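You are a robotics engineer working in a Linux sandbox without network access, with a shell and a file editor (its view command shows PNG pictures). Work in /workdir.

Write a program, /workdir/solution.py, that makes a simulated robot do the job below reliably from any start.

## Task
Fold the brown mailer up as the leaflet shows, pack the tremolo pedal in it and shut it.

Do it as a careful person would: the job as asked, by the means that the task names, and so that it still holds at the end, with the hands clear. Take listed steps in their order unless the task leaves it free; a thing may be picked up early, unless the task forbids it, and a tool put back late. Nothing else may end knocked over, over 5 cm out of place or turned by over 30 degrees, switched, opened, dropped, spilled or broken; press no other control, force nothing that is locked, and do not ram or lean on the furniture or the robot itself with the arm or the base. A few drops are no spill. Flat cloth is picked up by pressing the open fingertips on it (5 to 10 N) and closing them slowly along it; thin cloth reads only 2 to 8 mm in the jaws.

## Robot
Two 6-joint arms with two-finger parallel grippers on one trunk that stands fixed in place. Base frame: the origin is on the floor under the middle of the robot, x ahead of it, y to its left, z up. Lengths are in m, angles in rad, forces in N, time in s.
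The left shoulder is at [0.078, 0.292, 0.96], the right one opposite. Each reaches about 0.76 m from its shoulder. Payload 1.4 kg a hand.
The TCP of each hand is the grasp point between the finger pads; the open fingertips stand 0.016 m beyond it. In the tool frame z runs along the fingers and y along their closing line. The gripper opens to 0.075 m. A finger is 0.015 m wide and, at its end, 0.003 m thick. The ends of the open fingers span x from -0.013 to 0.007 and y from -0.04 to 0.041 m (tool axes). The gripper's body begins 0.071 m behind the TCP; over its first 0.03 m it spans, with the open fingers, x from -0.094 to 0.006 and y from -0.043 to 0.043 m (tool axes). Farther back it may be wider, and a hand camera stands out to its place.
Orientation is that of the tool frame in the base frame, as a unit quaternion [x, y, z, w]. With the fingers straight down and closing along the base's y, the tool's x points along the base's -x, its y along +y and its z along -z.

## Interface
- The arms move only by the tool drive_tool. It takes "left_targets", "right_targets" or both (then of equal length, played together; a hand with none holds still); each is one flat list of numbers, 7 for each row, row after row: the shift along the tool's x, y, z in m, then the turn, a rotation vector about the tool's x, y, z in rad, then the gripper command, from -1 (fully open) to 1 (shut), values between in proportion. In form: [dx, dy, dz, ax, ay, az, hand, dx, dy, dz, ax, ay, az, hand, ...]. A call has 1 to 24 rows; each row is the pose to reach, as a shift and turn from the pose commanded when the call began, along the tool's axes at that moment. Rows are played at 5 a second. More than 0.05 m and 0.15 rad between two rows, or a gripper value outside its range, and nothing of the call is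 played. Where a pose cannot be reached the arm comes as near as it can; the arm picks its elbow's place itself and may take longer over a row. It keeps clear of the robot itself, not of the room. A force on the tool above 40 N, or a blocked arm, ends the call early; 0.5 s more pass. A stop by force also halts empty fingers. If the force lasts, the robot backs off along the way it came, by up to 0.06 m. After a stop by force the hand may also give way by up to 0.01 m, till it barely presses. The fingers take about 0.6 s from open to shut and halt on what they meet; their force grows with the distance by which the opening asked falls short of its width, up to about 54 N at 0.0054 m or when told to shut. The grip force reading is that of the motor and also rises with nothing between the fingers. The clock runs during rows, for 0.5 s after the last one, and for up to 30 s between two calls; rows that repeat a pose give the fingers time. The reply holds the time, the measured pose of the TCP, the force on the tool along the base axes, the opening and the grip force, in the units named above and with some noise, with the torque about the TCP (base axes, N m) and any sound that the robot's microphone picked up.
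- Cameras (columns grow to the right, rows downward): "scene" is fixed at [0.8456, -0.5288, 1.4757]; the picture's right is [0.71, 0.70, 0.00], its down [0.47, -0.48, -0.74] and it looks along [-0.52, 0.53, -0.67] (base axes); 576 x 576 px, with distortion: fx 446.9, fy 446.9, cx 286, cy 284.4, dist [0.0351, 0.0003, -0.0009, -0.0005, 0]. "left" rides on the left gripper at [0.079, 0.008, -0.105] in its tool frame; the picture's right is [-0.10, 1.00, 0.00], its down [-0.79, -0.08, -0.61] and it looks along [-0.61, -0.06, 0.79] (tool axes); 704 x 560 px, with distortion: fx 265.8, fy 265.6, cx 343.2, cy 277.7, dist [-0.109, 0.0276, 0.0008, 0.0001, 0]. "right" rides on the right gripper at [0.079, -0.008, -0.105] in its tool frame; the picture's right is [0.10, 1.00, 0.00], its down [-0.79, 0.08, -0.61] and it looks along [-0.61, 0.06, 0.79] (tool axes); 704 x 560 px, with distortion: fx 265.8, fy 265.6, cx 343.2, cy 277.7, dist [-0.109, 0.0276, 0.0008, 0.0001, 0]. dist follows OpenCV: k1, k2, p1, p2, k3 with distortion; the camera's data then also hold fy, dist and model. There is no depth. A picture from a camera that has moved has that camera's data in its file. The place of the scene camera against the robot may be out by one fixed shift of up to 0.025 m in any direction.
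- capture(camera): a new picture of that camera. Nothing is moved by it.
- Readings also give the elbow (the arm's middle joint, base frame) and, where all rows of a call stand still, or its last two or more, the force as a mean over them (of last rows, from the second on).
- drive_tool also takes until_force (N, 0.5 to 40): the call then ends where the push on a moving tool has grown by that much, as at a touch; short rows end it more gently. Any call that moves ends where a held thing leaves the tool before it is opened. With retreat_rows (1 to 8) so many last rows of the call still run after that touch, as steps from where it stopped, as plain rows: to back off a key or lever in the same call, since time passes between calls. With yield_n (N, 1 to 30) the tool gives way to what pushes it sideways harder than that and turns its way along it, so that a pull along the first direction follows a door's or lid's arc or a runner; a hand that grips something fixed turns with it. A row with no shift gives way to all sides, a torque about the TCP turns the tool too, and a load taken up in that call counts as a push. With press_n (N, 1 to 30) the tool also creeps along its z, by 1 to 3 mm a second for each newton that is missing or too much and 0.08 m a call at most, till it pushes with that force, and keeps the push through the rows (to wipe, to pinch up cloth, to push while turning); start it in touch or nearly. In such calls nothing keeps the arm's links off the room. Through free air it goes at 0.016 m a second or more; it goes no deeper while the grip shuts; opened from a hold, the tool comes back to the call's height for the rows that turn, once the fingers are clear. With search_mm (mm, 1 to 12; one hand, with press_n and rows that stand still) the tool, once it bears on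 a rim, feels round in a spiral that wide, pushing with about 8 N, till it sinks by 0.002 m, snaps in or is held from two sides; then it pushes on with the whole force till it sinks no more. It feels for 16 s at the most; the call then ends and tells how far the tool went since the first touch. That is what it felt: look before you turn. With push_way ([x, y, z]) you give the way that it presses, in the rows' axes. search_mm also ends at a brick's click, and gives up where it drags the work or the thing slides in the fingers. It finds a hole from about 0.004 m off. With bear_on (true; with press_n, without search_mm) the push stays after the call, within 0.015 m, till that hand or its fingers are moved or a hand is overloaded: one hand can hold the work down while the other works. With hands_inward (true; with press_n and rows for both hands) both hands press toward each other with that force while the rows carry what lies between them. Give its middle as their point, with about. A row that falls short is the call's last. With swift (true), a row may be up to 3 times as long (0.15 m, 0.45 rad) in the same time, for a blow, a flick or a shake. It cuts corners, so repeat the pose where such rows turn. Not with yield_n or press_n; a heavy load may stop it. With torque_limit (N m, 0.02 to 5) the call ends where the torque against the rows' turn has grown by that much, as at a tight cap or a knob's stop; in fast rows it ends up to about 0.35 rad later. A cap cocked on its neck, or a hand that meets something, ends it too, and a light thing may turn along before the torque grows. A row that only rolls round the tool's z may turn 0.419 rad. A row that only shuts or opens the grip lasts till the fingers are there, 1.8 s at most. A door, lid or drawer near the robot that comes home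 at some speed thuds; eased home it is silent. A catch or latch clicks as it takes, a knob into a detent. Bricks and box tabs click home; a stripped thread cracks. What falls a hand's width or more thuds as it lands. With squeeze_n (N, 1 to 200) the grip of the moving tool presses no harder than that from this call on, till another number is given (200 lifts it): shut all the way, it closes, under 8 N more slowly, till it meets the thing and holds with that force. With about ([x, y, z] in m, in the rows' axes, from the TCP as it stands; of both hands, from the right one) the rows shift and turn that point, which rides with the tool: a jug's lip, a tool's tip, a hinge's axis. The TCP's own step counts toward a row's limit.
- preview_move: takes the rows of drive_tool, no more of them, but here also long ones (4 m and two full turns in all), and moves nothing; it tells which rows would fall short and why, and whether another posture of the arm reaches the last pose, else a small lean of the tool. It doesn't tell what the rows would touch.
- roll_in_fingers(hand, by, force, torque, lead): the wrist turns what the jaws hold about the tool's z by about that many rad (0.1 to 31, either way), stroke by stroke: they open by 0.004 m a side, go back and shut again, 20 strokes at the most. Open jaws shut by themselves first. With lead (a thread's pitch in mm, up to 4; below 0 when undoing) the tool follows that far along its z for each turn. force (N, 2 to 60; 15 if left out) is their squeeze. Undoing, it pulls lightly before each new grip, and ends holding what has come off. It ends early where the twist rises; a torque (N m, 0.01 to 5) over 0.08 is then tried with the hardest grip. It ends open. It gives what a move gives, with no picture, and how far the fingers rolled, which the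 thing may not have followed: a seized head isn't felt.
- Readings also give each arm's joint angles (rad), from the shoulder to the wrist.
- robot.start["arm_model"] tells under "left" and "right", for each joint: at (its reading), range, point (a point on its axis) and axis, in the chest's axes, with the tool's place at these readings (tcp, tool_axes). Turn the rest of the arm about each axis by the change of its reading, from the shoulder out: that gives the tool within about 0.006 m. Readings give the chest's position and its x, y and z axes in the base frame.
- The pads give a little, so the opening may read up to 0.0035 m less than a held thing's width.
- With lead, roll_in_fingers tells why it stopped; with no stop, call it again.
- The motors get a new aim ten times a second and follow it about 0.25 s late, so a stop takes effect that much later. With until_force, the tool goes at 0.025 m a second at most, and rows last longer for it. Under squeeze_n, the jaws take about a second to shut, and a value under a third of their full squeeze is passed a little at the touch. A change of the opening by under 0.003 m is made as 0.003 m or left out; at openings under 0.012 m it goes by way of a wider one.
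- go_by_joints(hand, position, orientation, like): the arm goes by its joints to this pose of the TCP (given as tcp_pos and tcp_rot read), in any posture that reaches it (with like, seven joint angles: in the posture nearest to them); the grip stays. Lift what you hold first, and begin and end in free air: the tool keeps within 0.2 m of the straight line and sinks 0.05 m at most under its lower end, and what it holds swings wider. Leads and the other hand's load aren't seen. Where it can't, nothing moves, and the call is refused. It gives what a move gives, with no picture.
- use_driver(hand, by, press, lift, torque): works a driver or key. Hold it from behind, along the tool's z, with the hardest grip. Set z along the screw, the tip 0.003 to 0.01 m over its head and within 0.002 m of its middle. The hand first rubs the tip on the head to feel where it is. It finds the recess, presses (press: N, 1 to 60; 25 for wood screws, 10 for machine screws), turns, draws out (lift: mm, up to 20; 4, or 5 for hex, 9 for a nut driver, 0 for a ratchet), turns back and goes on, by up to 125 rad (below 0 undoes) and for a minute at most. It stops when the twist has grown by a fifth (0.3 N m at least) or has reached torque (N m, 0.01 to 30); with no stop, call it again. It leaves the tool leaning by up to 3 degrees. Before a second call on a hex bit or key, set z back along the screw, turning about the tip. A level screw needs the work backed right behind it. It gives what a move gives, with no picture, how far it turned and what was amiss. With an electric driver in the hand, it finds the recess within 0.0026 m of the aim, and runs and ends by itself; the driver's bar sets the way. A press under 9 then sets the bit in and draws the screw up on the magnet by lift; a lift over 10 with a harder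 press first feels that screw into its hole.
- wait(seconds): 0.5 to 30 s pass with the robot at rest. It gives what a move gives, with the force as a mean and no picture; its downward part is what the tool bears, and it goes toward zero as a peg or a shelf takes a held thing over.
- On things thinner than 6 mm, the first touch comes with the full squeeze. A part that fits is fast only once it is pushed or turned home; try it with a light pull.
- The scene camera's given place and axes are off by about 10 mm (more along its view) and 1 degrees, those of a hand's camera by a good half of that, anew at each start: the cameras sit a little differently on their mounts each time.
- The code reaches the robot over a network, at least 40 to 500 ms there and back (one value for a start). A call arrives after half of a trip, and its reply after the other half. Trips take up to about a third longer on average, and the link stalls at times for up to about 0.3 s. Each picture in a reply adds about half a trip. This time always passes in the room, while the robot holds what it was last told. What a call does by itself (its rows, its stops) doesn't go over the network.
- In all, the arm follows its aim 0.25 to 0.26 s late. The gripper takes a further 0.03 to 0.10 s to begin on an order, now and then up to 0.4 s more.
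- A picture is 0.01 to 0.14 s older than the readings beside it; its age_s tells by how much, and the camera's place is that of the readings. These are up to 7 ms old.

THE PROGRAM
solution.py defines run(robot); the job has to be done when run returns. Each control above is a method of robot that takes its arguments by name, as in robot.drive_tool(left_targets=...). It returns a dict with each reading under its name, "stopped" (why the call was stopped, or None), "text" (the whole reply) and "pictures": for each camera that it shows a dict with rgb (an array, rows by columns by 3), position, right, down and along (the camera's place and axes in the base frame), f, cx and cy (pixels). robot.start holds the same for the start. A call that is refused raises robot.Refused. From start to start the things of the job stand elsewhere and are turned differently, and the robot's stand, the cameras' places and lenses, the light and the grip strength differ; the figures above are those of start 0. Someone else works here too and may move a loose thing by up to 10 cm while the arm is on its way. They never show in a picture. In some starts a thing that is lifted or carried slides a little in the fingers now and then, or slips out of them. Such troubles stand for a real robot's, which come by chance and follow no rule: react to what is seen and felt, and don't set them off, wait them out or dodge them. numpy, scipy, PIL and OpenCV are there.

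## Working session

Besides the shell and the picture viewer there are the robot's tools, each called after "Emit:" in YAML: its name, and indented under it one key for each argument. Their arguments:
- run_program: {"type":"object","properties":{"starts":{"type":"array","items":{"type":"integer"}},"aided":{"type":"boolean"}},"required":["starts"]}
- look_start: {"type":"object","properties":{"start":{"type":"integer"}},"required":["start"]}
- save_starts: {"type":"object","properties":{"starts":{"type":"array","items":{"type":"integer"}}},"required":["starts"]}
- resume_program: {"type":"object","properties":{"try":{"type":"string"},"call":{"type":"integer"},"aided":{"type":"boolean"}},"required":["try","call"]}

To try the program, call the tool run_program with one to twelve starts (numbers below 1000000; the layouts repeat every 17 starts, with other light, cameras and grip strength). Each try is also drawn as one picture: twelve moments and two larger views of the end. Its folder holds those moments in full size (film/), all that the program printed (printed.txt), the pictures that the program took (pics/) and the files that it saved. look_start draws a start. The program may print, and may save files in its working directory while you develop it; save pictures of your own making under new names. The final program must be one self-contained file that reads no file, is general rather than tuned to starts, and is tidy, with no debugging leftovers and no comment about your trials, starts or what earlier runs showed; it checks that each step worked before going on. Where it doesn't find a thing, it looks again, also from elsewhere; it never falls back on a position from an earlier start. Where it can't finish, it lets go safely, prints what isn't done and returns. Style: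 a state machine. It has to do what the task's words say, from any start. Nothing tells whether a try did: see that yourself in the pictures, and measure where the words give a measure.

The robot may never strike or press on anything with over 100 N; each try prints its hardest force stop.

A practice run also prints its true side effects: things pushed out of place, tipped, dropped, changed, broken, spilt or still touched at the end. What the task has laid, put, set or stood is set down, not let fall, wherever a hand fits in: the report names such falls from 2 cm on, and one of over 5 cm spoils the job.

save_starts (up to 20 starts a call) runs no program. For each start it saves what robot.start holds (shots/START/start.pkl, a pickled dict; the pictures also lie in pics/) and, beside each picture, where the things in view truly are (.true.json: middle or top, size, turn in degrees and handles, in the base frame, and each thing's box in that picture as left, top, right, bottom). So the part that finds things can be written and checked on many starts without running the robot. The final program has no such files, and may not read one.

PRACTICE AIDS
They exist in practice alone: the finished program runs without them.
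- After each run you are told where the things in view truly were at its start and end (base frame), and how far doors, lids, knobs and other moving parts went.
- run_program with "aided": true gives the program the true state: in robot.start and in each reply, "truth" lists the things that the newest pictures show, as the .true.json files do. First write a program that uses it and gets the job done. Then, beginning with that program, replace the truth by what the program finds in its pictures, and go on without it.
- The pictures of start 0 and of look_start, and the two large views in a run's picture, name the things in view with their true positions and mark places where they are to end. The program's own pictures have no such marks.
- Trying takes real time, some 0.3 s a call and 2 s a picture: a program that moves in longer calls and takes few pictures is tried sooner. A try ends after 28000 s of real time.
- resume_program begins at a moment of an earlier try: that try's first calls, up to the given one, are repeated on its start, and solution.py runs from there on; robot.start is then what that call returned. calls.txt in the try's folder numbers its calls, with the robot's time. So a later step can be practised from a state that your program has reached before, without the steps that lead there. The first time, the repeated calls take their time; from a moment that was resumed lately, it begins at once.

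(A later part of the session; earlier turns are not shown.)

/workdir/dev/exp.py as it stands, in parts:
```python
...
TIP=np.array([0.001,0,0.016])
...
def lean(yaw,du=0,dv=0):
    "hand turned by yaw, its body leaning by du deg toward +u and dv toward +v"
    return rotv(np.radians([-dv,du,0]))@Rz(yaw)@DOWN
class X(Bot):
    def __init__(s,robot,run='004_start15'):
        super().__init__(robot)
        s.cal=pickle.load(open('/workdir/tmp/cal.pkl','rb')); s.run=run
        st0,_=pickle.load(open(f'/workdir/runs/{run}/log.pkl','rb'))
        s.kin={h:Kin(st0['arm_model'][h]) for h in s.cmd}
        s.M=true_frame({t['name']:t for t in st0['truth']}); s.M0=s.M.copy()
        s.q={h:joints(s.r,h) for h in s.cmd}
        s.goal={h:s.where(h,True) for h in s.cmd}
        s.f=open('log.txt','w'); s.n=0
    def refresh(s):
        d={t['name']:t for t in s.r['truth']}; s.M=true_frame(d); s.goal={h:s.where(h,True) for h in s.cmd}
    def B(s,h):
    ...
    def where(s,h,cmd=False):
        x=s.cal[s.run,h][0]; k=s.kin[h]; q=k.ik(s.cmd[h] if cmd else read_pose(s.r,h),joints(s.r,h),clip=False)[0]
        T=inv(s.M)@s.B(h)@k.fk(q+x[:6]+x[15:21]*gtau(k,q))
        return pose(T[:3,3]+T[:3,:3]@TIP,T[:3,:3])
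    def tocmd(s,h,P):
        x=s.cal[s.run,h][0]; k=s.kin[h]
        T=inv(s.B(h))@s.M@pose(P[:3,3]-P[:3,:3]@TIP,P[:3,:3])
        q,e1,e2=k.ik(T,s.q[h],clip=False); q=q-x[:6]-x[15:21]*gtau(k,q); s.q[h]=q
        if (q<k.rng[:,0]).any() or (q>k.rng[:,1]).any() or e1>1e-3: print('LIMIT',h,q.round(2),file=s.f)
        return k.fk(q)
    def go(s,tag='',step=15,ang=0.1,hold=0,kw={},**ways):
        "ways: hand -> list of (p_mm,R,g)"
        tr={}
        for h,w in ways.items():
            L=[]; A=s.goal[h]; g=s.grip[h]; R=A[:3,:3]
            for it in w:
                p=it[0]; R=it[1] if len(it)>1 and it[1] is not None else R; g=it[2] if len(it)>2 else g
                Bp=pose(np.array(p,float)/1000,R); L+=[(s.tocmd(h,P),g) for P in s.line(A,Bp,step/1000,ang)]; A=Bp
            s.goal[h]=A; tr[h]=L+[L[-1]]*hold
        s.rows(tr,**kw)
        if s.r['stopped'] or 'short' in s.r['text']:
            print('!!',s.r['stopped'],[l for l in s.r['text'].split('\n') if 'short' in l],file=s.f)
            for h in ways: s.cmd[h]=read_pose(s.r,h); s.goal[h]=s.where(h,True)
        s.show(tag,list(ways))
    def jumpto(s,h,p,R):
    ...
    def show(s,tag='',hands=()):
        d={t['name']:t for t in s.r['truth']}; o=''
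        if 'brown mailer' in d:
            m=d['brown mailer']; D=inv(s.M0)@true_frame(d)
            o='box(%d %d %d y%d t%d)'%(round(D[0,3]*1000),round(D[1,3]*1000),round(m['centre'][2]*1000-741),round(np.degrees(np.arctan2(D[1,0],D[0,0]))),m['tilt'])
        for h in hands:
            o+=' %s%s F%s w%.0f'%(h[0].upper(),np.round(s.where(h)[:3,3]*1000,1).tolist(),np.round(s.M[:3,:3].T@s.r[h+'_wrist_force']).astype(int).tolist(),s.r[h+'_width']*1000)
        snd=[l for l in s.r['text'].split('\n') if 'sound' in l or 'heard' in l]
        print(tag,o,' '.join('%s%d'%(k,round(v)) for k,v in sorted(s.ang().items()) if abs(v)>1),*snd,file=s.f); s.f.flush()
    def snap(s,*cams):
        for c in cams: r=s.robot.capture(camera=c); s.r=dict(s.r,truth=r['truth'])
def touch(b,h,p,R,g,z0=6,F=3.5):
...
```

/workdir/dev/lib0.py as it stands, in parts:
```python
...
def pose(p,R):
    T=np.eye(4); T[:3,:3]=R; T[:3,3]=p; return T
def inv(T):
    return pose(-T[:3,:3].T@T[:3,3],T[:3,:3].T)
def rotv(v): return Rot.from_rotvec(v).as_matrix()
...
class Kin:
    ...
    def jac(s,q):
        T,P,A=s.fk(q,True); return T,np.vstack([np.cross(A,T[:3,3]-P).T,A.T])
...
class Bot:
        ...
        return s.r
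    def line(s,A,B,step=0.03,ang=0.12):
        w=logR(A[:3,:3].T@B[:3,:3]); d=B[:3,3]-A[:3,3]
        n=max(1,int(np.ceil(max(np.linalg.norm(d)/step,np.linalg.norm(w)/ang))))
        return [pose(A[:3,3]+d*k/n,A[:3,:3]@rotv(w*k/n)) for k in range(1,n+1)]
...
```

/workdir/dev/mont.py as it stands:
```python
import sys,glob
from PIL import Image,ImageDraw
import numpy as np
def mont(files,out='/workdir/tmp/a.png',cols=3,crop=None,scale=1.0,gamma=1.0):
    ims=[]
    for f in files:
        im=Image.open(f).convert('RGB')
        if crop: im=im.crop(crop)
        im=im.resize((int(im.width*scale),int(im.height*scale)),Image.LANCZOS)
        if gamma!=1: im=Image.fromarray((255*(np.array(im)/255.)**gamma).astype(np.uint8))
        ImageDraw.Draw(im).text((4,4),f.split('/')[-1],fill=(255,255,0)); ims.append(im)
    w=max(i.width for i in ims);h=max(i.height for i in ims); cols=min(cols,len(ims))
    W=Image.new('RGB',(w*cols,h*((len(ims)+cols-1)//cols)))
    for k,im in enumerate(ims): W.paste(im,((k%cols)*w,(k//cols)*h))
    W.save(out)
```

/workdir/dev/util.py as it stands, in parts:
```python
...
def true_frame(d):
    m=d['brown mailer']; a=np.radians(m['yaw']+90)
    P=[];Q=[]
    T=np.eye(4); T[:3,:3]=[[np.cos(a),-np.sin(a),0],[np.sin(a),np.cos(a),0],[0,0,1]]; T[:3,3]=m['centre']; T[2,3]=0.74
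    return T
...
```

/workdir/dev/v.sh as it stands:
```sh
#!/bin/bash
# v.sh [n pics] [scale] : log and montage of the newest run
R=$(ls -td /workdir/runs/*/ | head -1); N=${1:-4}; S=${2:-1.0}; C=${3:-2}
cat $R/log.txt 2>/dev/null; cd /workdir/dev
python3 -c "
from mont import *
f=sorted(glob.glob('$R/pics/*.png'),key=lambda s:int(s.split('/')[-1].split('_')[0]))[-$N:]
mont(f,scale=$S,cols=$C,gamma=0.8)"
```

```bash
cd /workdir/dev; python3 - <<'E'
s=open('exp.py').read()
s=s.replace("def tocmd(s,h,P):","def tocmd(s,h,P,F=np.zeros(3),at=np.zeros(3)):")
s=s.replace("s.q[h]=q\n        if","""s.q[h]=q
        if np.any(F):
            Tq,J=k.jac(q); Fw=s.M[:3,:3]@F; q=q+COMP*(J.T@np.r_[Fw,np.cross(Tq[:3,:3]@(TIP+at),Fw)])
        if""")
s=s.replace("TIP=np","COMP=1/np.array([240,300,250,15,13.5,10.])\nTIP=np")
s=s.replace("s.f=open","s.F={h:np.zeros(3) for h in s.cmd}; s.at={h:np.zeros(3) for h in s.cmd}; s.f=open")
s=s.replace("""Bp=pose(np.array(p,float)/1000,R); L+=[(s.tocmd(h,P),g) for P in s.line(A,Bp,step/1000,ang)]; A=Bp""",
"""Bp=pose(np.array(p,float)/1000,R); F0=s.F[h]; F1=np.array(it[3],float) if len(it)>3 else F0
                Ps=s.line(A,Bp,step/1000,ang); nF=int(np.ceil(np.linalg.norm(F1-F0)/2.5))
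                if nF>len(Ps): Ps=s.line(A,Bp,1,1,nF)
                L+=[(s.tocmd(h,P,F0+(F1-F0)*(i+1)/len(Ps),s.at[h]),g) for i,P in enumerate(Ps)]; A=Bp; s.F[h]=F1""")
s=s.replace("g=it[2] if len(it)>2 else g","g=it[2] if len(it)>2 and it[2] is not None else g")
s=s.replace("d={t['name']:t for t in s.r['truth']}; s.M=true_frame(d); s.goal={h:s.where(h,True) for h in s.cmd}","d={t['name']:t for t in s.r['truth']}; M=true_frame(d); s.goal={h:inv(M)@s.M@s.goal[h] for h in s.cmd}; s.M=M")
s=s.replace("s.goal[h]=s.where(h,True)\n        s.show","s.goal[h]=s.where(h,True); s.F[h]=np.zeros(3)\n        s.show")
s=s.replace("np.round(s.where(h)[:3,3]*1000,1)","np.round((s.where(h)@np.r_[s.at[h],1])[:3]*1000,1)")
open('exp.py','w').write(s)
s=open('lib0.py').read()
s=s.replace("ang=0.12):\n        w=","ang=0.12,nmin=1):\n        w=").replace("n=max(1,int(np.ceil(max(np","n=max(nmin,int(np.ceil(max(np")
open('lib0.py','w').write(s)
E
cat > ../solution.py <<'E'
import sys; sys.path.insert(0,'/workdir/dev')
from exp import *
def run(robot):
    b=X(robot); b.refresh()
    b.go('l',left=[([0,20,20],lean(0,0,25),1),([30,40,20],),([30,40,3],),([30,40,3],None,None,[0,0,-15])],right=[([-20,-150,80],lean(45,0,-20),-0.6)])
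    b.refresh()
    R=rotv([0,np.radians(-20),0])@lean(90,0,-5); w=60; g=1-2*w/75
    sg=np.sign(R[0,1]); o=R@np.array([0,-sg*w/2,0]); up=-R[:,2]; b.at['right']=np.array([0,-sg*w/2000,0])
    H=np.array([-46.4,-40,1.4]); L=58
    p=np.array([-108,-40,0])-o
    b.go('app',right=[(p+[0,0,50],R,g)])
    z=touch(b,'right',p,R,g); dz=z-p[2]+0.5; print(dz,file=b.f)
    def P(th,s,N,Fz=0):
        t=np.radians(th); d=np.array([-np.cos(t),0,np.sin(t)])
        return (H+L*d-s*up-o+[0,0,dz-1.4],None,None,-N*d+[0,0,Fz])
    b.go('in',right=[P(0,0,3,-1)],step=4,hold=1)
    b.go('in',right=[P(0,0,6,-1)],step=4,hold=1)
    for th in (3,6,10,20,30): b.go('up%d'%th,right=[P(th,0,6,1)],step=4)
    b.snap('right')
    for th in (40,50,60): b.go('up%d'%th,right=[P(th,(th-30)/3,(60-th)/7)],step=4)
    rel=(P(60,10,0)[0]+[-20,0,0],)
    b.go('rel',right=[rel],hold=2)
    for th in (75,90,105,120):
        b.go('up%d'%th,right=[P(th,12,0)],step=6,hold=1)
        b.go('rel',right=[rel],hold=2)
    b.snap('right')
    for t in (2,10): b.r=robot.wait(seconds=t); b.show('wait')
E
```

```text
(no output)
```

Emit:
resume_program:
  try: "008_start15"
  call: 4
  aided: true

```text
start 15: the program ran to its end; ended at 63 s after 31 calls; force stops 0; side effects: pedal box is still touched; picture: runs/013_start15/film.png
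truly, at the start (base frame, m): brown mailer middle [0.38, 0.055, 0.741], turned -80.0 degrees; tremolo pedal middle [0.605, -0.161, 0.756], turned 73.0 degrees; brown mailer inside top [0.384, 0.055, 0.743], turned -80.0 degrees; brown mailer left front ear middle [0.29, 0.141, 0.741], turned to -0.0 degrees (shut 90.0, open 0.0); brown mailer left outer wall middle [0.361, 0.166, 0.741], turned to -0.0 degrees (shut 90.0, open 0.0); brown mailer front wall middle [0.306, 0.042, 0.741], turned to 0.0 degrees (shut 90.0, open 0.0); brown mailer right front ear middle [0.324, -0.056, 0.741], turned to -0.0 degrees (shut 90.0, open 0.0); brown mailer left wall top middle [0.355, 0.198, 0.741], turned to -0.0 degrees (shut 90.0, open 0.0); brown mailer right inner wall middle [0.41, -0.119, 0.741], turned to -0.0 degrees (shut 90.0, open 0.0); brown mailer right wall top middle [0.404, -0.088, 0.741], turned to -0.0 degrees (shut 90.0, open 0.0); brown mailer right outer wall middle [0.399, -0.056, 0.741], turned to -0.0 degrees (shut 90.0, open 0.0); brown mailer left inner wall middle [0.35, 0.229, 0.741], turned to -0.0 degrees (shut 90.0, open 0.0); brown mailer left back ear middle [0.436, 0.166, 0.741], turned to 0.0 degrees (shut 90.0, open 0.0); brown mailer back wall middle [0.454, 0.068, 0.741], turned to -0.0 degrees (shut 90.0, open 0.0); brown mailer right back ear middle [0.469, -0.031, 0.741], turned to 0.0 degrees (shut 90.0, open 0.0); brown mailer left lid wing middle [0.511, 0.172, 0.741], turned to 0.0 degrees (shut 90.0, open 0.0)
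truly, at the end (base frame, m): brown mailer middle [0.381, 0.054, 0.741], turned -80.0 degrees; tremolo pedal middle [0.605, -0.161, 0.756], turned 73.0 degrees; brown mailer inside top [0.385, 0.055, 0.743], turned -80.0 degrees; brown mailer back wall middle [0.455, 0.068, 0.741], turned to 0.0 degrees (shut 90.0, open 0.0); brown mailer left back ear middle [0.435, 0.166, 0.742], turned to 0.1 degrees (shut 90.0, open 0.0); brown mailer left outer wall middle [0.36, 0.165, 0.742], turned to 0.0 degrees (shut 90.0, open 0.0); brown mailer front wall middle [0.307, 0.041, 0.742], turned to 0.9 degrees (shut 90.0, open 0.0); brown mailer right front ear middle [0.326, -0.057, 0.742], turned to -0.0 degrees (shut 90.0, open 0.0); brown mailer left wall top middle [0.354, 0.197, 0.742], turned to -0.0 degrees (shut 90.0, open 0.0); brown mailer left front ear middle [0.29, 0.139, 0.742], turned to 0.0 degrees (shut 90.0, open 0.0); brown mailer right outer wall middle [0.401, -0.056, 0.742], turned to 0.1 degrees (shut 90.0, open 0.0); brown mailer left lid wing middle [0.511, 0.173, 0.742], turned to 0.0 degrees (shut 90.0, open 0.0); brown mailer lid middle [0.528, 0.081, 0.742], turned to -0.0 degrees (shut 90.0, open 0.0); brown mailer left inner wall middle [0.349, 0.228, 0.742], turned to -0.0 degrees (shut 90.0, open 0.0); brown mailer right wall top middle [0.407, -0.088, 0.742], turned to -0.0 degrees (shut 90.0, open 0.0); brown mailer right back ear middle [0.471, -0.031, 0.742], turned to 0.0 degrees (shut 90.0, open 0.0)
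truly, parts that move: brown mailer left front ear turns from 90 (shut) to 0 (open) degrees: -0 at the start, -0 to -0 on the way, 0 at the end; brown mailer left outer wall turns from 90 (shut) to 0 (open) degrees: -0 at the start, -0 to -0 on the way, 0 at the end; brown mailer front wall turns from 90 (shut) to 0 (open) degrees: 0 at the start, 0 to 3.2 on the way, 0.9 at the end; brown mailer right front ear turns from 90 (shut) to 0 (open) degrees: -0 at the start, -0 to -0 on the way, -0 at the end; brown mailer left wall top turns from 90 (shut) to 0 (open) degrees: -0 at the start, -0 to -0 on the way, -0 at the end; brown mailer right inner wall turns from 90 (shut) to 0 (open) degrees: -0 at the start, -0 to -0 on the way, -0 at the end; brown mailer right wall top turns from 90 (shut) to 0 (open) degrees: -0 at the start, -0 to -0 on the way, -0 at the end; brown mailer right outer wall turns from 90 (shut) to 0 (open) degrees: -0 at the start, -0 to 0.1 on the way, 0.1 at the end
```

```bash
cd /workdir/dev; ./v.sh 2 0.8 3 | grep -v '^pre\|^app'
```

```text
l box(0 0 0 y0 t0) L[28.4, 42.1, 0.1] F[1, 1, 18] w0 R[-20.6, -150.1, 78.3] F[0, -1, 0] w60 
t box(0 0 0 y0 t0) R[-108.8, -38.7, 3.8] F[0, 0, 0] w60 
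t box(0 0 0 y0 t0) R[-109.0, -38.5, 1.9] F[0, -1, 1] w60 
t box(0 0 0 y0 t0) R[-108.6, -38.7, -0.2] F[-1, -1, 1] w60 
t box(0 0 0 y0 t0) R[-108.6, -39.3, -0.7] F[-2, 1, 6] w60 
t box(0 0 0 y0 t0) R[-108.6, -39.8, -1.0] F[-3, 0, 10] w60 
-0.671016100496665
in box(0 0 0 y0 t0) R[-103.2, -40.3, -0.1] F[-4, 0, 3] w60 
in box(0 0 0 y0 t0) R[-101.1, -40.7, 0.6] F[-6, -1, 0] w60 
up3 box(0 0 0 y0 t0) R[-100.7, -40.6, 2.3] F[-5, -1, -2] w60 
up6 box(1 0 0 y0 t0) R[-100.4, -40.6, 4.7] F[-4, -1, -2] w60 F3
up10 box(1 0 0 y0 t0) R[-85.5, -36.1, 12.9] F[0, 0, -1] w60 
up20 box(1 0 0 y0 t0) R[-81.5, -33.9, 22.5] F[0, 0, -1] w60 
up30 box(1 0 0 y0 t0) R[-78.9, -35.0, 30.7] F[0, -1, -1] w60 
up40 box(1 0 0 y0 t0) R[-81.8, -37.4, 34.7] F[-1, -1, 0] w60 
up50 box(1 -1 0 y0 t0) R[-77.6, -36.9, 38.8] F[0, -1, 0] w60 
up60 box(1 -1 0 y0 t0) R[-70.5, -38.5, 40.3] F[-1, -1, 0] w60 
rel box(1 -1 0 y0 t0) R[-92.1, -39.1, 37.7] F[1, 1, -1] w60 
up75 box(1 -1 0 y0 t0) R[-56.3, -37.4, 44.8] F[-1, 0, 0] w60 
rel box(1 -1 0 y0 t0) R[-93.0, -39.0, 38.4] F[1, 0, 0] w60 
up90 box(1 -1 0 y0 t0) R[-40.8, -37.8, 46.0] F[-1, -2, -1] w60 
rel box(1 -1 0 y0 t0) R[-92.3, -39.1, 39.0] F[1, 1, 0] w60 
up105 box(1 -1 0 y0 t0) R[-26.5, -38.4, 45.0] F[0, -1, 0] w60 
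rel box(1 -1 0 y0 t0) R[-93.7, -39.1, 37.7] F[1, 2, 0] w60 
up120 box(1 -1 0 y0 t0) R[-12.2, -38.5, 39.5] F[0, 0, 0] w60 
rel box(1 -1 0 y0 t0) R[-92.9, -39.7, 38.0] F[0, 1, 0] w60 
wait box(1 -1 0 y0 t0) 
wait box(1 -1 0 y0 t0) 
```

```bash
cd /workdir; ls; ls runs dev tmp; cat dev/lib0.py; cat dev/exp.py; cat solution.py; cat dev/v.sh
```

```text
dev
pics
runs
shots
solution.py
start0
tmp
dev:
__pycache__
exp.py
fing.py
fit0.py
fit1.py
fit2.py
lib0.py
model.py
mont.py
util.py
v.sh

runs:
002_start2
003_start6
004_start15
004_start6
004_start8
005_start15
006_start2
007_start15
008_start15
009_start15
010_start15
011_start15
012_start15
013_start15

tmp:
a.png
cal.pkl
fits.pkl
m0.png
m1.png
import numpy as np, pickle
from scipy.spatial.transform import Rotation as Rot
def pose(p,R):
    T=np.eye(4); T[:3,:3]=R; T[:3,3]=p; return T
def inv(T):
    return pose(-T[:3,:3].T@T[:3,3],T[:3,:3].T)
def rotv(v): return Rot.from_rotvec(v).as_matrix()
def logR(R): return Rot.from_matrix(R).as_rotvec()
def Rz(a): return rotv([0,0,np.radians(a)])
def Ry(a): return rotv([0,np.radians(a),0])
def Rx(a): return rotv([np.radians(a),0,0])
DOWN=np.diag([-1.,1,-1])
def read_pose(r,h): return pose(r[h+'_tcp_pos'],Rot.from_quat(r[h+'_tcp_rot']).as_matrix())
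class Kin:
    def __init__(s,m,chest=(0,0,0.96)):
        k=[0,1,3,4,5,6]
        s.at=np.array(m['at'])[k]; s.rng=np.array(m['range'])[k]
        s.pt=np.array(m['point'])[k]+chest; s.ax=np.array(m['axis'])[k]; s.ax/=np.linalg.norm(s.ax,axis=1)[:,None]
        R=np.array(m['tool_axes']).T; u,_,vt=np.linalg.svd(R)
        s.T0=pose(np.array(m['tcp'])+chest,u@vt)
    def fk(s,q,full=False):
        T=np.eye(4); P=[];A=[]
        for i in range(6):
            P.append(T[:3,:3]@s.pt[i]+T[:3,3]); A.append(T[:3,:3]@s.ax[i])
            R=rotv(s.ax[i]*(q[i]-s.at[i])); T=T@pose(s.pt[i]-R@s.pt[i],R)
        T=T@s.T0
        return (T,np.array(P),np.array(A)) if full else T
    def jac(s,q):
        T,P,A=s.fk(q,True); return T,np.vstack([np.cross(A,T[:3,3]-P).T,A.T])
    def ik(s,Tg,q=None,clip=True):
        q=np.array(s.at if q is None else q,float)
        for _ in range(60):
            T,J=s.jac(q); e=np.r_[Tg[:3,3]-T[:3,3],logR(Tg[:3,:3]@T[:3,:3].T)]
            if np.abs(e).max()<1e-5: break
            w=np.array([1,1,1,.2,.2,.2]); Jw=J*w[:,None]
            d=np.linalg.solve(Jw.T@Jw+1e-5*np.eye(6),Jw.T@(e*w)); d*=min(1,0.4/np.abs(d).max())
            q=q+d
            if clip: q=np.clip(q,s.rng[:,0],s.rng[:,1])
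        return q,np.linalg.norm(e[:3]),np.linalg.norm(e[3:])
def joints(r,h): return np.array(r[h+'_joint angles'])[[0,1,3,4,5,6]]
class Bot:
    def __init__(s,robot):
        s.robot=robot; s.r=robot.start
        s.cmd={h:read_pose(s.r,h) for h in ('left','right')}
        s.grip={h:-1. for h in s.cmd}
    def jump(s,h,T):
        s.r=s.robot.go_by_joints(hand=h,position=list(map(float,T[:3,3])),orientation=list(map(float,Rot.from_matrix(T[:3,:3]).as_quat())))
        s.cmd[h]=T.copy(); return s.r
    def rows(s,tr,**kw):
        n=max(len(v) for v in tr.values())
        for a in range(0,n,24):
            args={}
            for h,v in tr.items():
                v=(list(v)+[v[-1]]*(n-len(v)))[a:a+24]; fl=[]
                for T,g in v:
                    D=inv(s.cmd[h])@T; fl+=list(D[:3,3])+list(logR(D[:3,:3]))+[g]
                args[h+'_targets']=[float(x) for x in fl]; s.cmd[h]=v[-1][0].copy(); s.grip[h]=v[-1][1]
            s.r=s.robot.drive_tool(**args,**kw)
            if s.r['stopped']:
                print('STOP',s.r['stopped'])
                for h in tr: s.cmd[h]=read_pose(s.r,h)
                break
        return s.r
    def line(s,A,B,step=0.03,ang=0.12,nmin=1):
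        w=logR(A[:3,:3].T@B[:3,:3]); d=B[:3,3]-A[:3,3]
        n=max(nmin,int(np.ceil(max(np.linalg.norm(d)/step,np.linalg.norm(w)/ang))))
        return [pose(A[:3,3]+d*k/n,A[:3,:3]@rotv(w*k/n)) for k in range(1,n+1)]
    def move(s,h,T,g=None,step=0.03,ang=0.12,**kw):
        g=s.grip[h] if g is None else g
        return s.rows({h:[(X,g) for X in s.line(s.cmd[h],T,step,ang)]},**kw)
from lib0 import *
from util import true_frame
exec(open('/workdir/dev/fit1.py').read().split('def gtau')[1].split('for run')[0].join(['def gtau','']))
SH={'front wall':'F','back wall':'B','lid':'L','tuck flap':'T'}
for s in ('left','right'):
    for n,a in (('front ear','fe'),('back ear','be'),('outer wall','o'),('wall top','t'),('inner wall','i'),('lid wing','w')): SH[s+' '+n]=s[0]+a
COMP=1/np.array([240,300,250,15,13.5,10.])
TIP=np.array([0.001,0,0.016])
def ori(yaw=0,pitch=0,roll=0): return Rz(yaw)@Ry(pitch)@Rx(roll)@DOWN
def lean(yaw,du=0,dv=0):
    "hand turned by yaw, its body leaning by du deg toward +u and dv toward +v"
    return rotv(np.radians([-dv,du,0]))@Rz(yaw)@DOWN
class X(Bot):
    def __init__(s,robot,run='004_start15'):
        super().__init__(robot)
        s.cal=pickle.load(open('/workdir/tmp/cal.pkl','rb')); s.run=run
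        st0,_=pickle.load(open(f'/workdir/runs/{run}/log.pkl','rb'))
        s.kin={h:Kin(st0['arm_model'][h]) for h in s.cmd}
        s.M=true_frame({t['name']:t for t in st0['truth']}); s.M0=s.M.copy()
        s.q={h:joints(s.r,h) for h in s.cmd}
        s.goal={h:s.where(h,True) for h in s.cmd}
        s.F={h:np.zeros(3) for h in s.cmd}; s.at={h:np.zeros(3) for h in s.cmd}; s.f=open('log.txt','w'); s.n=0
    def refresh(s):
        d={t['name']:t for t in s.r['truth']}; M=true_frame(d); s.goal={h:inv(M)@s.M@s.goal[h] for h in s.cmd}; s.M=M
    def B(s,h):
        x=s.cal[s.run,h][0]; return pose([x[12],x[13],0],rotv([0,0,x[14]]))
    def where(s,h,cmd=False):
        x=s.cal[s.run,h][0]; k=s.kin[h]; q=k.ik(s.cmd[h] if cmd else read_pose(s.r,h),joints(s.r,h),clip=False)[0]
        T=inv(s.M)@s.B(h)@k.fk(q+x[:6]+x[15:21]*gtau(k,q))
        return pose(T[:3,3]+T[:3,:3]@TIP,T[:3,:3])
    def tocmd(s,h,P,F=np.zeros(3),at=np.zeros(3)):
        x=s.cal[s.run,h][0]; k=s.kin[h]
        T=inv(s.B(h))@s.M@pose(P[:3,3]-P[:3,:3]@TIP,P[:3,:3])
        q,e1,e2=k.ik(T,s.q[h],clip=False); q=q-x[:6]-x[15:21]*gtau(k,q); s.q[h]=q
        if np.any(F):
            Tq,J=k.jac(q); Fw=s.M[:3,:3]@F; q=q+COMP*(J.T@np.r_[Fw,np.cross(Tq[:3,:3]@(TIP+at),Fw)])
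        if (q<k.rng[:,0]).any() or (q>k.rng[:,1]).any() or e1>1e-3: print('LIMIT',h,q.round(2),file=s.f)
        return k.fk(q)
    def go(s,tag='',step=15,ang=0.1,hold=0,kw={},**ways):
        "ways: hand -> list of (p_mm,R,g)"
        tr={}
        for h,w in ways.items():
            L=[]; A=s.goal[h]; g=s.grip[h]; R=A[:3,:3]
            for it in w:
                p=it[0]; R=it[1] if len(it)>1 and it[1] is not None else R; g=it[2] if len(it)>2 and it[2] is not None else g
                Bp=pose(np.array(p,float)/1000,R); F0=s.F[h]; F1=np.array(it[3],float) if len(it)>3 else F0
                Ps=s.line(A,Bp,step/1000,ang); nF=int(np.ceil(np.linalg.norm(F1-F0)/2.5))
                if nF>len(Ps): Ps=s.line(A,Bp,1,1,nF)
                L+=[(s.tocmd(h,P,F0+(F1-F0)*(i+1)/len(Ps),s.at[h]),g) for i,P in enumerate(Ps)]; A=Bp; s.F[h]=F1
            s.goal[h]=A; tr[h]=L+[L[-1]]*hold
        s.rows(tr,**kw)
        if s.r['stopped'] or 'short' in s.r['text']:
            print('!!',s.r['stopped'],[l for l in s.r['text'].split('\n') if 'short' in l],file=s.f)
            for h in ways: s.cmd[h]=read_pose(s.r,h); s.goal[h]=s.where(h,True); s.F[h]=np.zeros(3)
        s.show(tag,list(ways))
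    def jumpto(s,h,p,R):
        P=pose(np.array(p,float)/1000,R); s.jump(h,s.tocmd(h,P)); s.goal[h]=P
    def ang(s):
        return {SH[t['name'][13:]]:t['now'] for t in s.r['truth'] if t['name'][13:] in SH}
    def show(s,tag='',hands=()):
        d={t['name']:t for t in s.r['truth']}; o=''
        if 'brown mailer' in d:
            m=d['brown mailer']; D=inv(s.M0)@true_frame(d)
            o='box(%d %d %d y%d t%d)'%(round(D[0,3]*1000),round(D[1,3]*1000),round(m['centre'][2]*1000-741),round(np.degrees(np.arctan2(D[1,0],D[0,0]))),m['tilt'])
        for h in hands:
            o+=' %s%s F%s w%.0f'%(h[0].upper(),np.round((s.where(h)@np.r_[s.at[h],1])[:3]*1000,1).tolist(),np.round(s.M[:3,:3].T@s.r[h+'_wrist_force']).astype(int).tolist(),s.r[h+'_width']*1000)
        snd=[l for l in s.r['text'].split('\n') if 'sound' in l or 'heard' in l]
        print(tag,o,' '.join('%s%d'%(k,round(v)) for k,v in sorted(s.ang().items()) if abs(v)>1),*snd,file=s.f); s.f.flush()
    def snap(s,*cams):
        for c in cams: r=s.robot.capture(camera=c); s.r=dict(s.r,truth=r['truth'])
def touch(b,h,p,R,g,z0=6,F=3.5):
    "go down in steps at p (tip middle); returns the z of the read tip at touch"
    z=z0
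    b.go('pre',**{h:[([p[0],p[1],p[2]+z+12],R,g),([p[0],p[1],p[2]+z],)]},hold=1)
    for i in range(12):
        z-=2; b.go('t',**{h:[([p[0],p[1],p[2]+z],)]},hold=1)
        w=b.where(h)[2,3]*1000
        if w-(p[2]+z)>2.2: return w
    return w
import sys; sys.path.insert(0,'/workdir/dev')
from exp import *
def run(robot):
    b=X(robot); b.refresh()
    b.go('l',left=[([0,20,20],lean(0,0,25),1),([30,40,20],),([30,40,3],),([30,40,3],None,None,[0,0,-15])],right=[([-20,-150,80],lean(45,0,-20),-0.6)])
    b.refresh()
    R=rotv([0,np.radians(-20),0])@lean(90,0,-5); w=60; g=1-2*w/75
    sg=np.sign(R[0,1]); o=R@np.array([0,-sg*w/2,0]); up=-R[:,2]; b.at['right']=np.array([0,-sg*w/2000,0])
    H=np.array([-46.4,-40,1.4]); L=58
    p=np.array([-108,-40,0])-o
    b.go('app',right=[(p+[0,0,50],R,g)])
    z=touch(b,'right',p,R,g); dz=z-p[2]+0.5; print(dz,file=b.f)
    def P(th,s,N,Fz=0):
        t=np.radians(th); d=np.array([-np.cos(t),0,np.sin(t)])
        return (H+L*d-s*up-o+[0,0,dz-1.4],None,None,-N*d+[0,0,Fz])
    b.go('in',right=[P(0,0,3,-1)],step=4,hold=1)
    b.go('in',right=[P(0,0,6,-1)],step=4,hold=1)
    for th in (3,6,10,20,30): b.go('up%d'%th,right=[P(th,0,6,1)],step=4)
    b.snap('right')
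    for th in (40,50,60): b.go('up%d'%th,right=[P(th,(th-30)/3,(60-th)/7)],step=4)
    rel=(P(60,10,0)[0]+[-20,0,0],)
    b.go('rel',right=[rel],hold=2)
    for th in (75,90,105,120):
        b.go('up%d'%th,right=[P(th,12,0)],step=6,hold=1)
        b.go('rel',right=[rel],hold=2)
    b.snap('right')
    for t in (2,10): b.r=robot.wait(seconds=t); b.show('wait')
#!/bin/bash
# v.sh [n pics] [scale] : log and montage of the newest run
R=$(ls -td /workdir/runs/*/ | head -1); N=${1:-4}; S=${2:-1.0}; C=${3:-2}
cat $R/log.txt 2>/dev/null; cd /workdir/dev
python3 -c "
from mont import *
f=sorted(glob.glob('$R/pics/*.png'),key=lambda s:int(s.split('/')[-1].split('_')[0]))[-$N:]
mont(f,scale=$S,cols=$C,gamma=0.8)"
```

Emit:
look_start:
  start: 15

```text
time: 0.0
left_tcp_pos: [0.3151, 0.1095, 0.9539]
left_tcp_rot: [0.003, 1.0, -0.004, 0.0]
left_wrist_force: [-0.1, 0.0, -0.2]
left_moment: [0.0, -0.01, -0.01]
left_width: 0.075
left_grasp_force: 0.1
left_joint angles: [0.564, 0.316, 0.0, 1.56, 1.258, 1.564, 0.559]
left_elbow: [0.1462, 0.245, 1.2108]
right_tcp_pos: [0.3094, -0.1256, 0.9538]
right_tcp_rot: [-0.003, 1.0, 0.004, 0.001]
right_wrist_force: [-0.5, 1.1, 0.5]
right_moment: [0.01, 0.0, -0.01]
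right_width: 0.075
right_grasp_force: 0.1
right_joint angles: [0.534, 0.262, 0.0, 1.63, 1.243, 1.566, 0.531]
right_elbow: [0.136, -0.255, 1.215]
chest position: [0.0, 0.0, 0.96]
chest axes: [[1.0, 0.0002, 0.0], [-0.0002, 1.0, 0.0], [0.0, 0.0, 1.0]]
pictures: runs/014_start15/pics/000_scene.png, runs/014_start15/pics/000_right.png, runs/014_start15/pics/000_left.png
```

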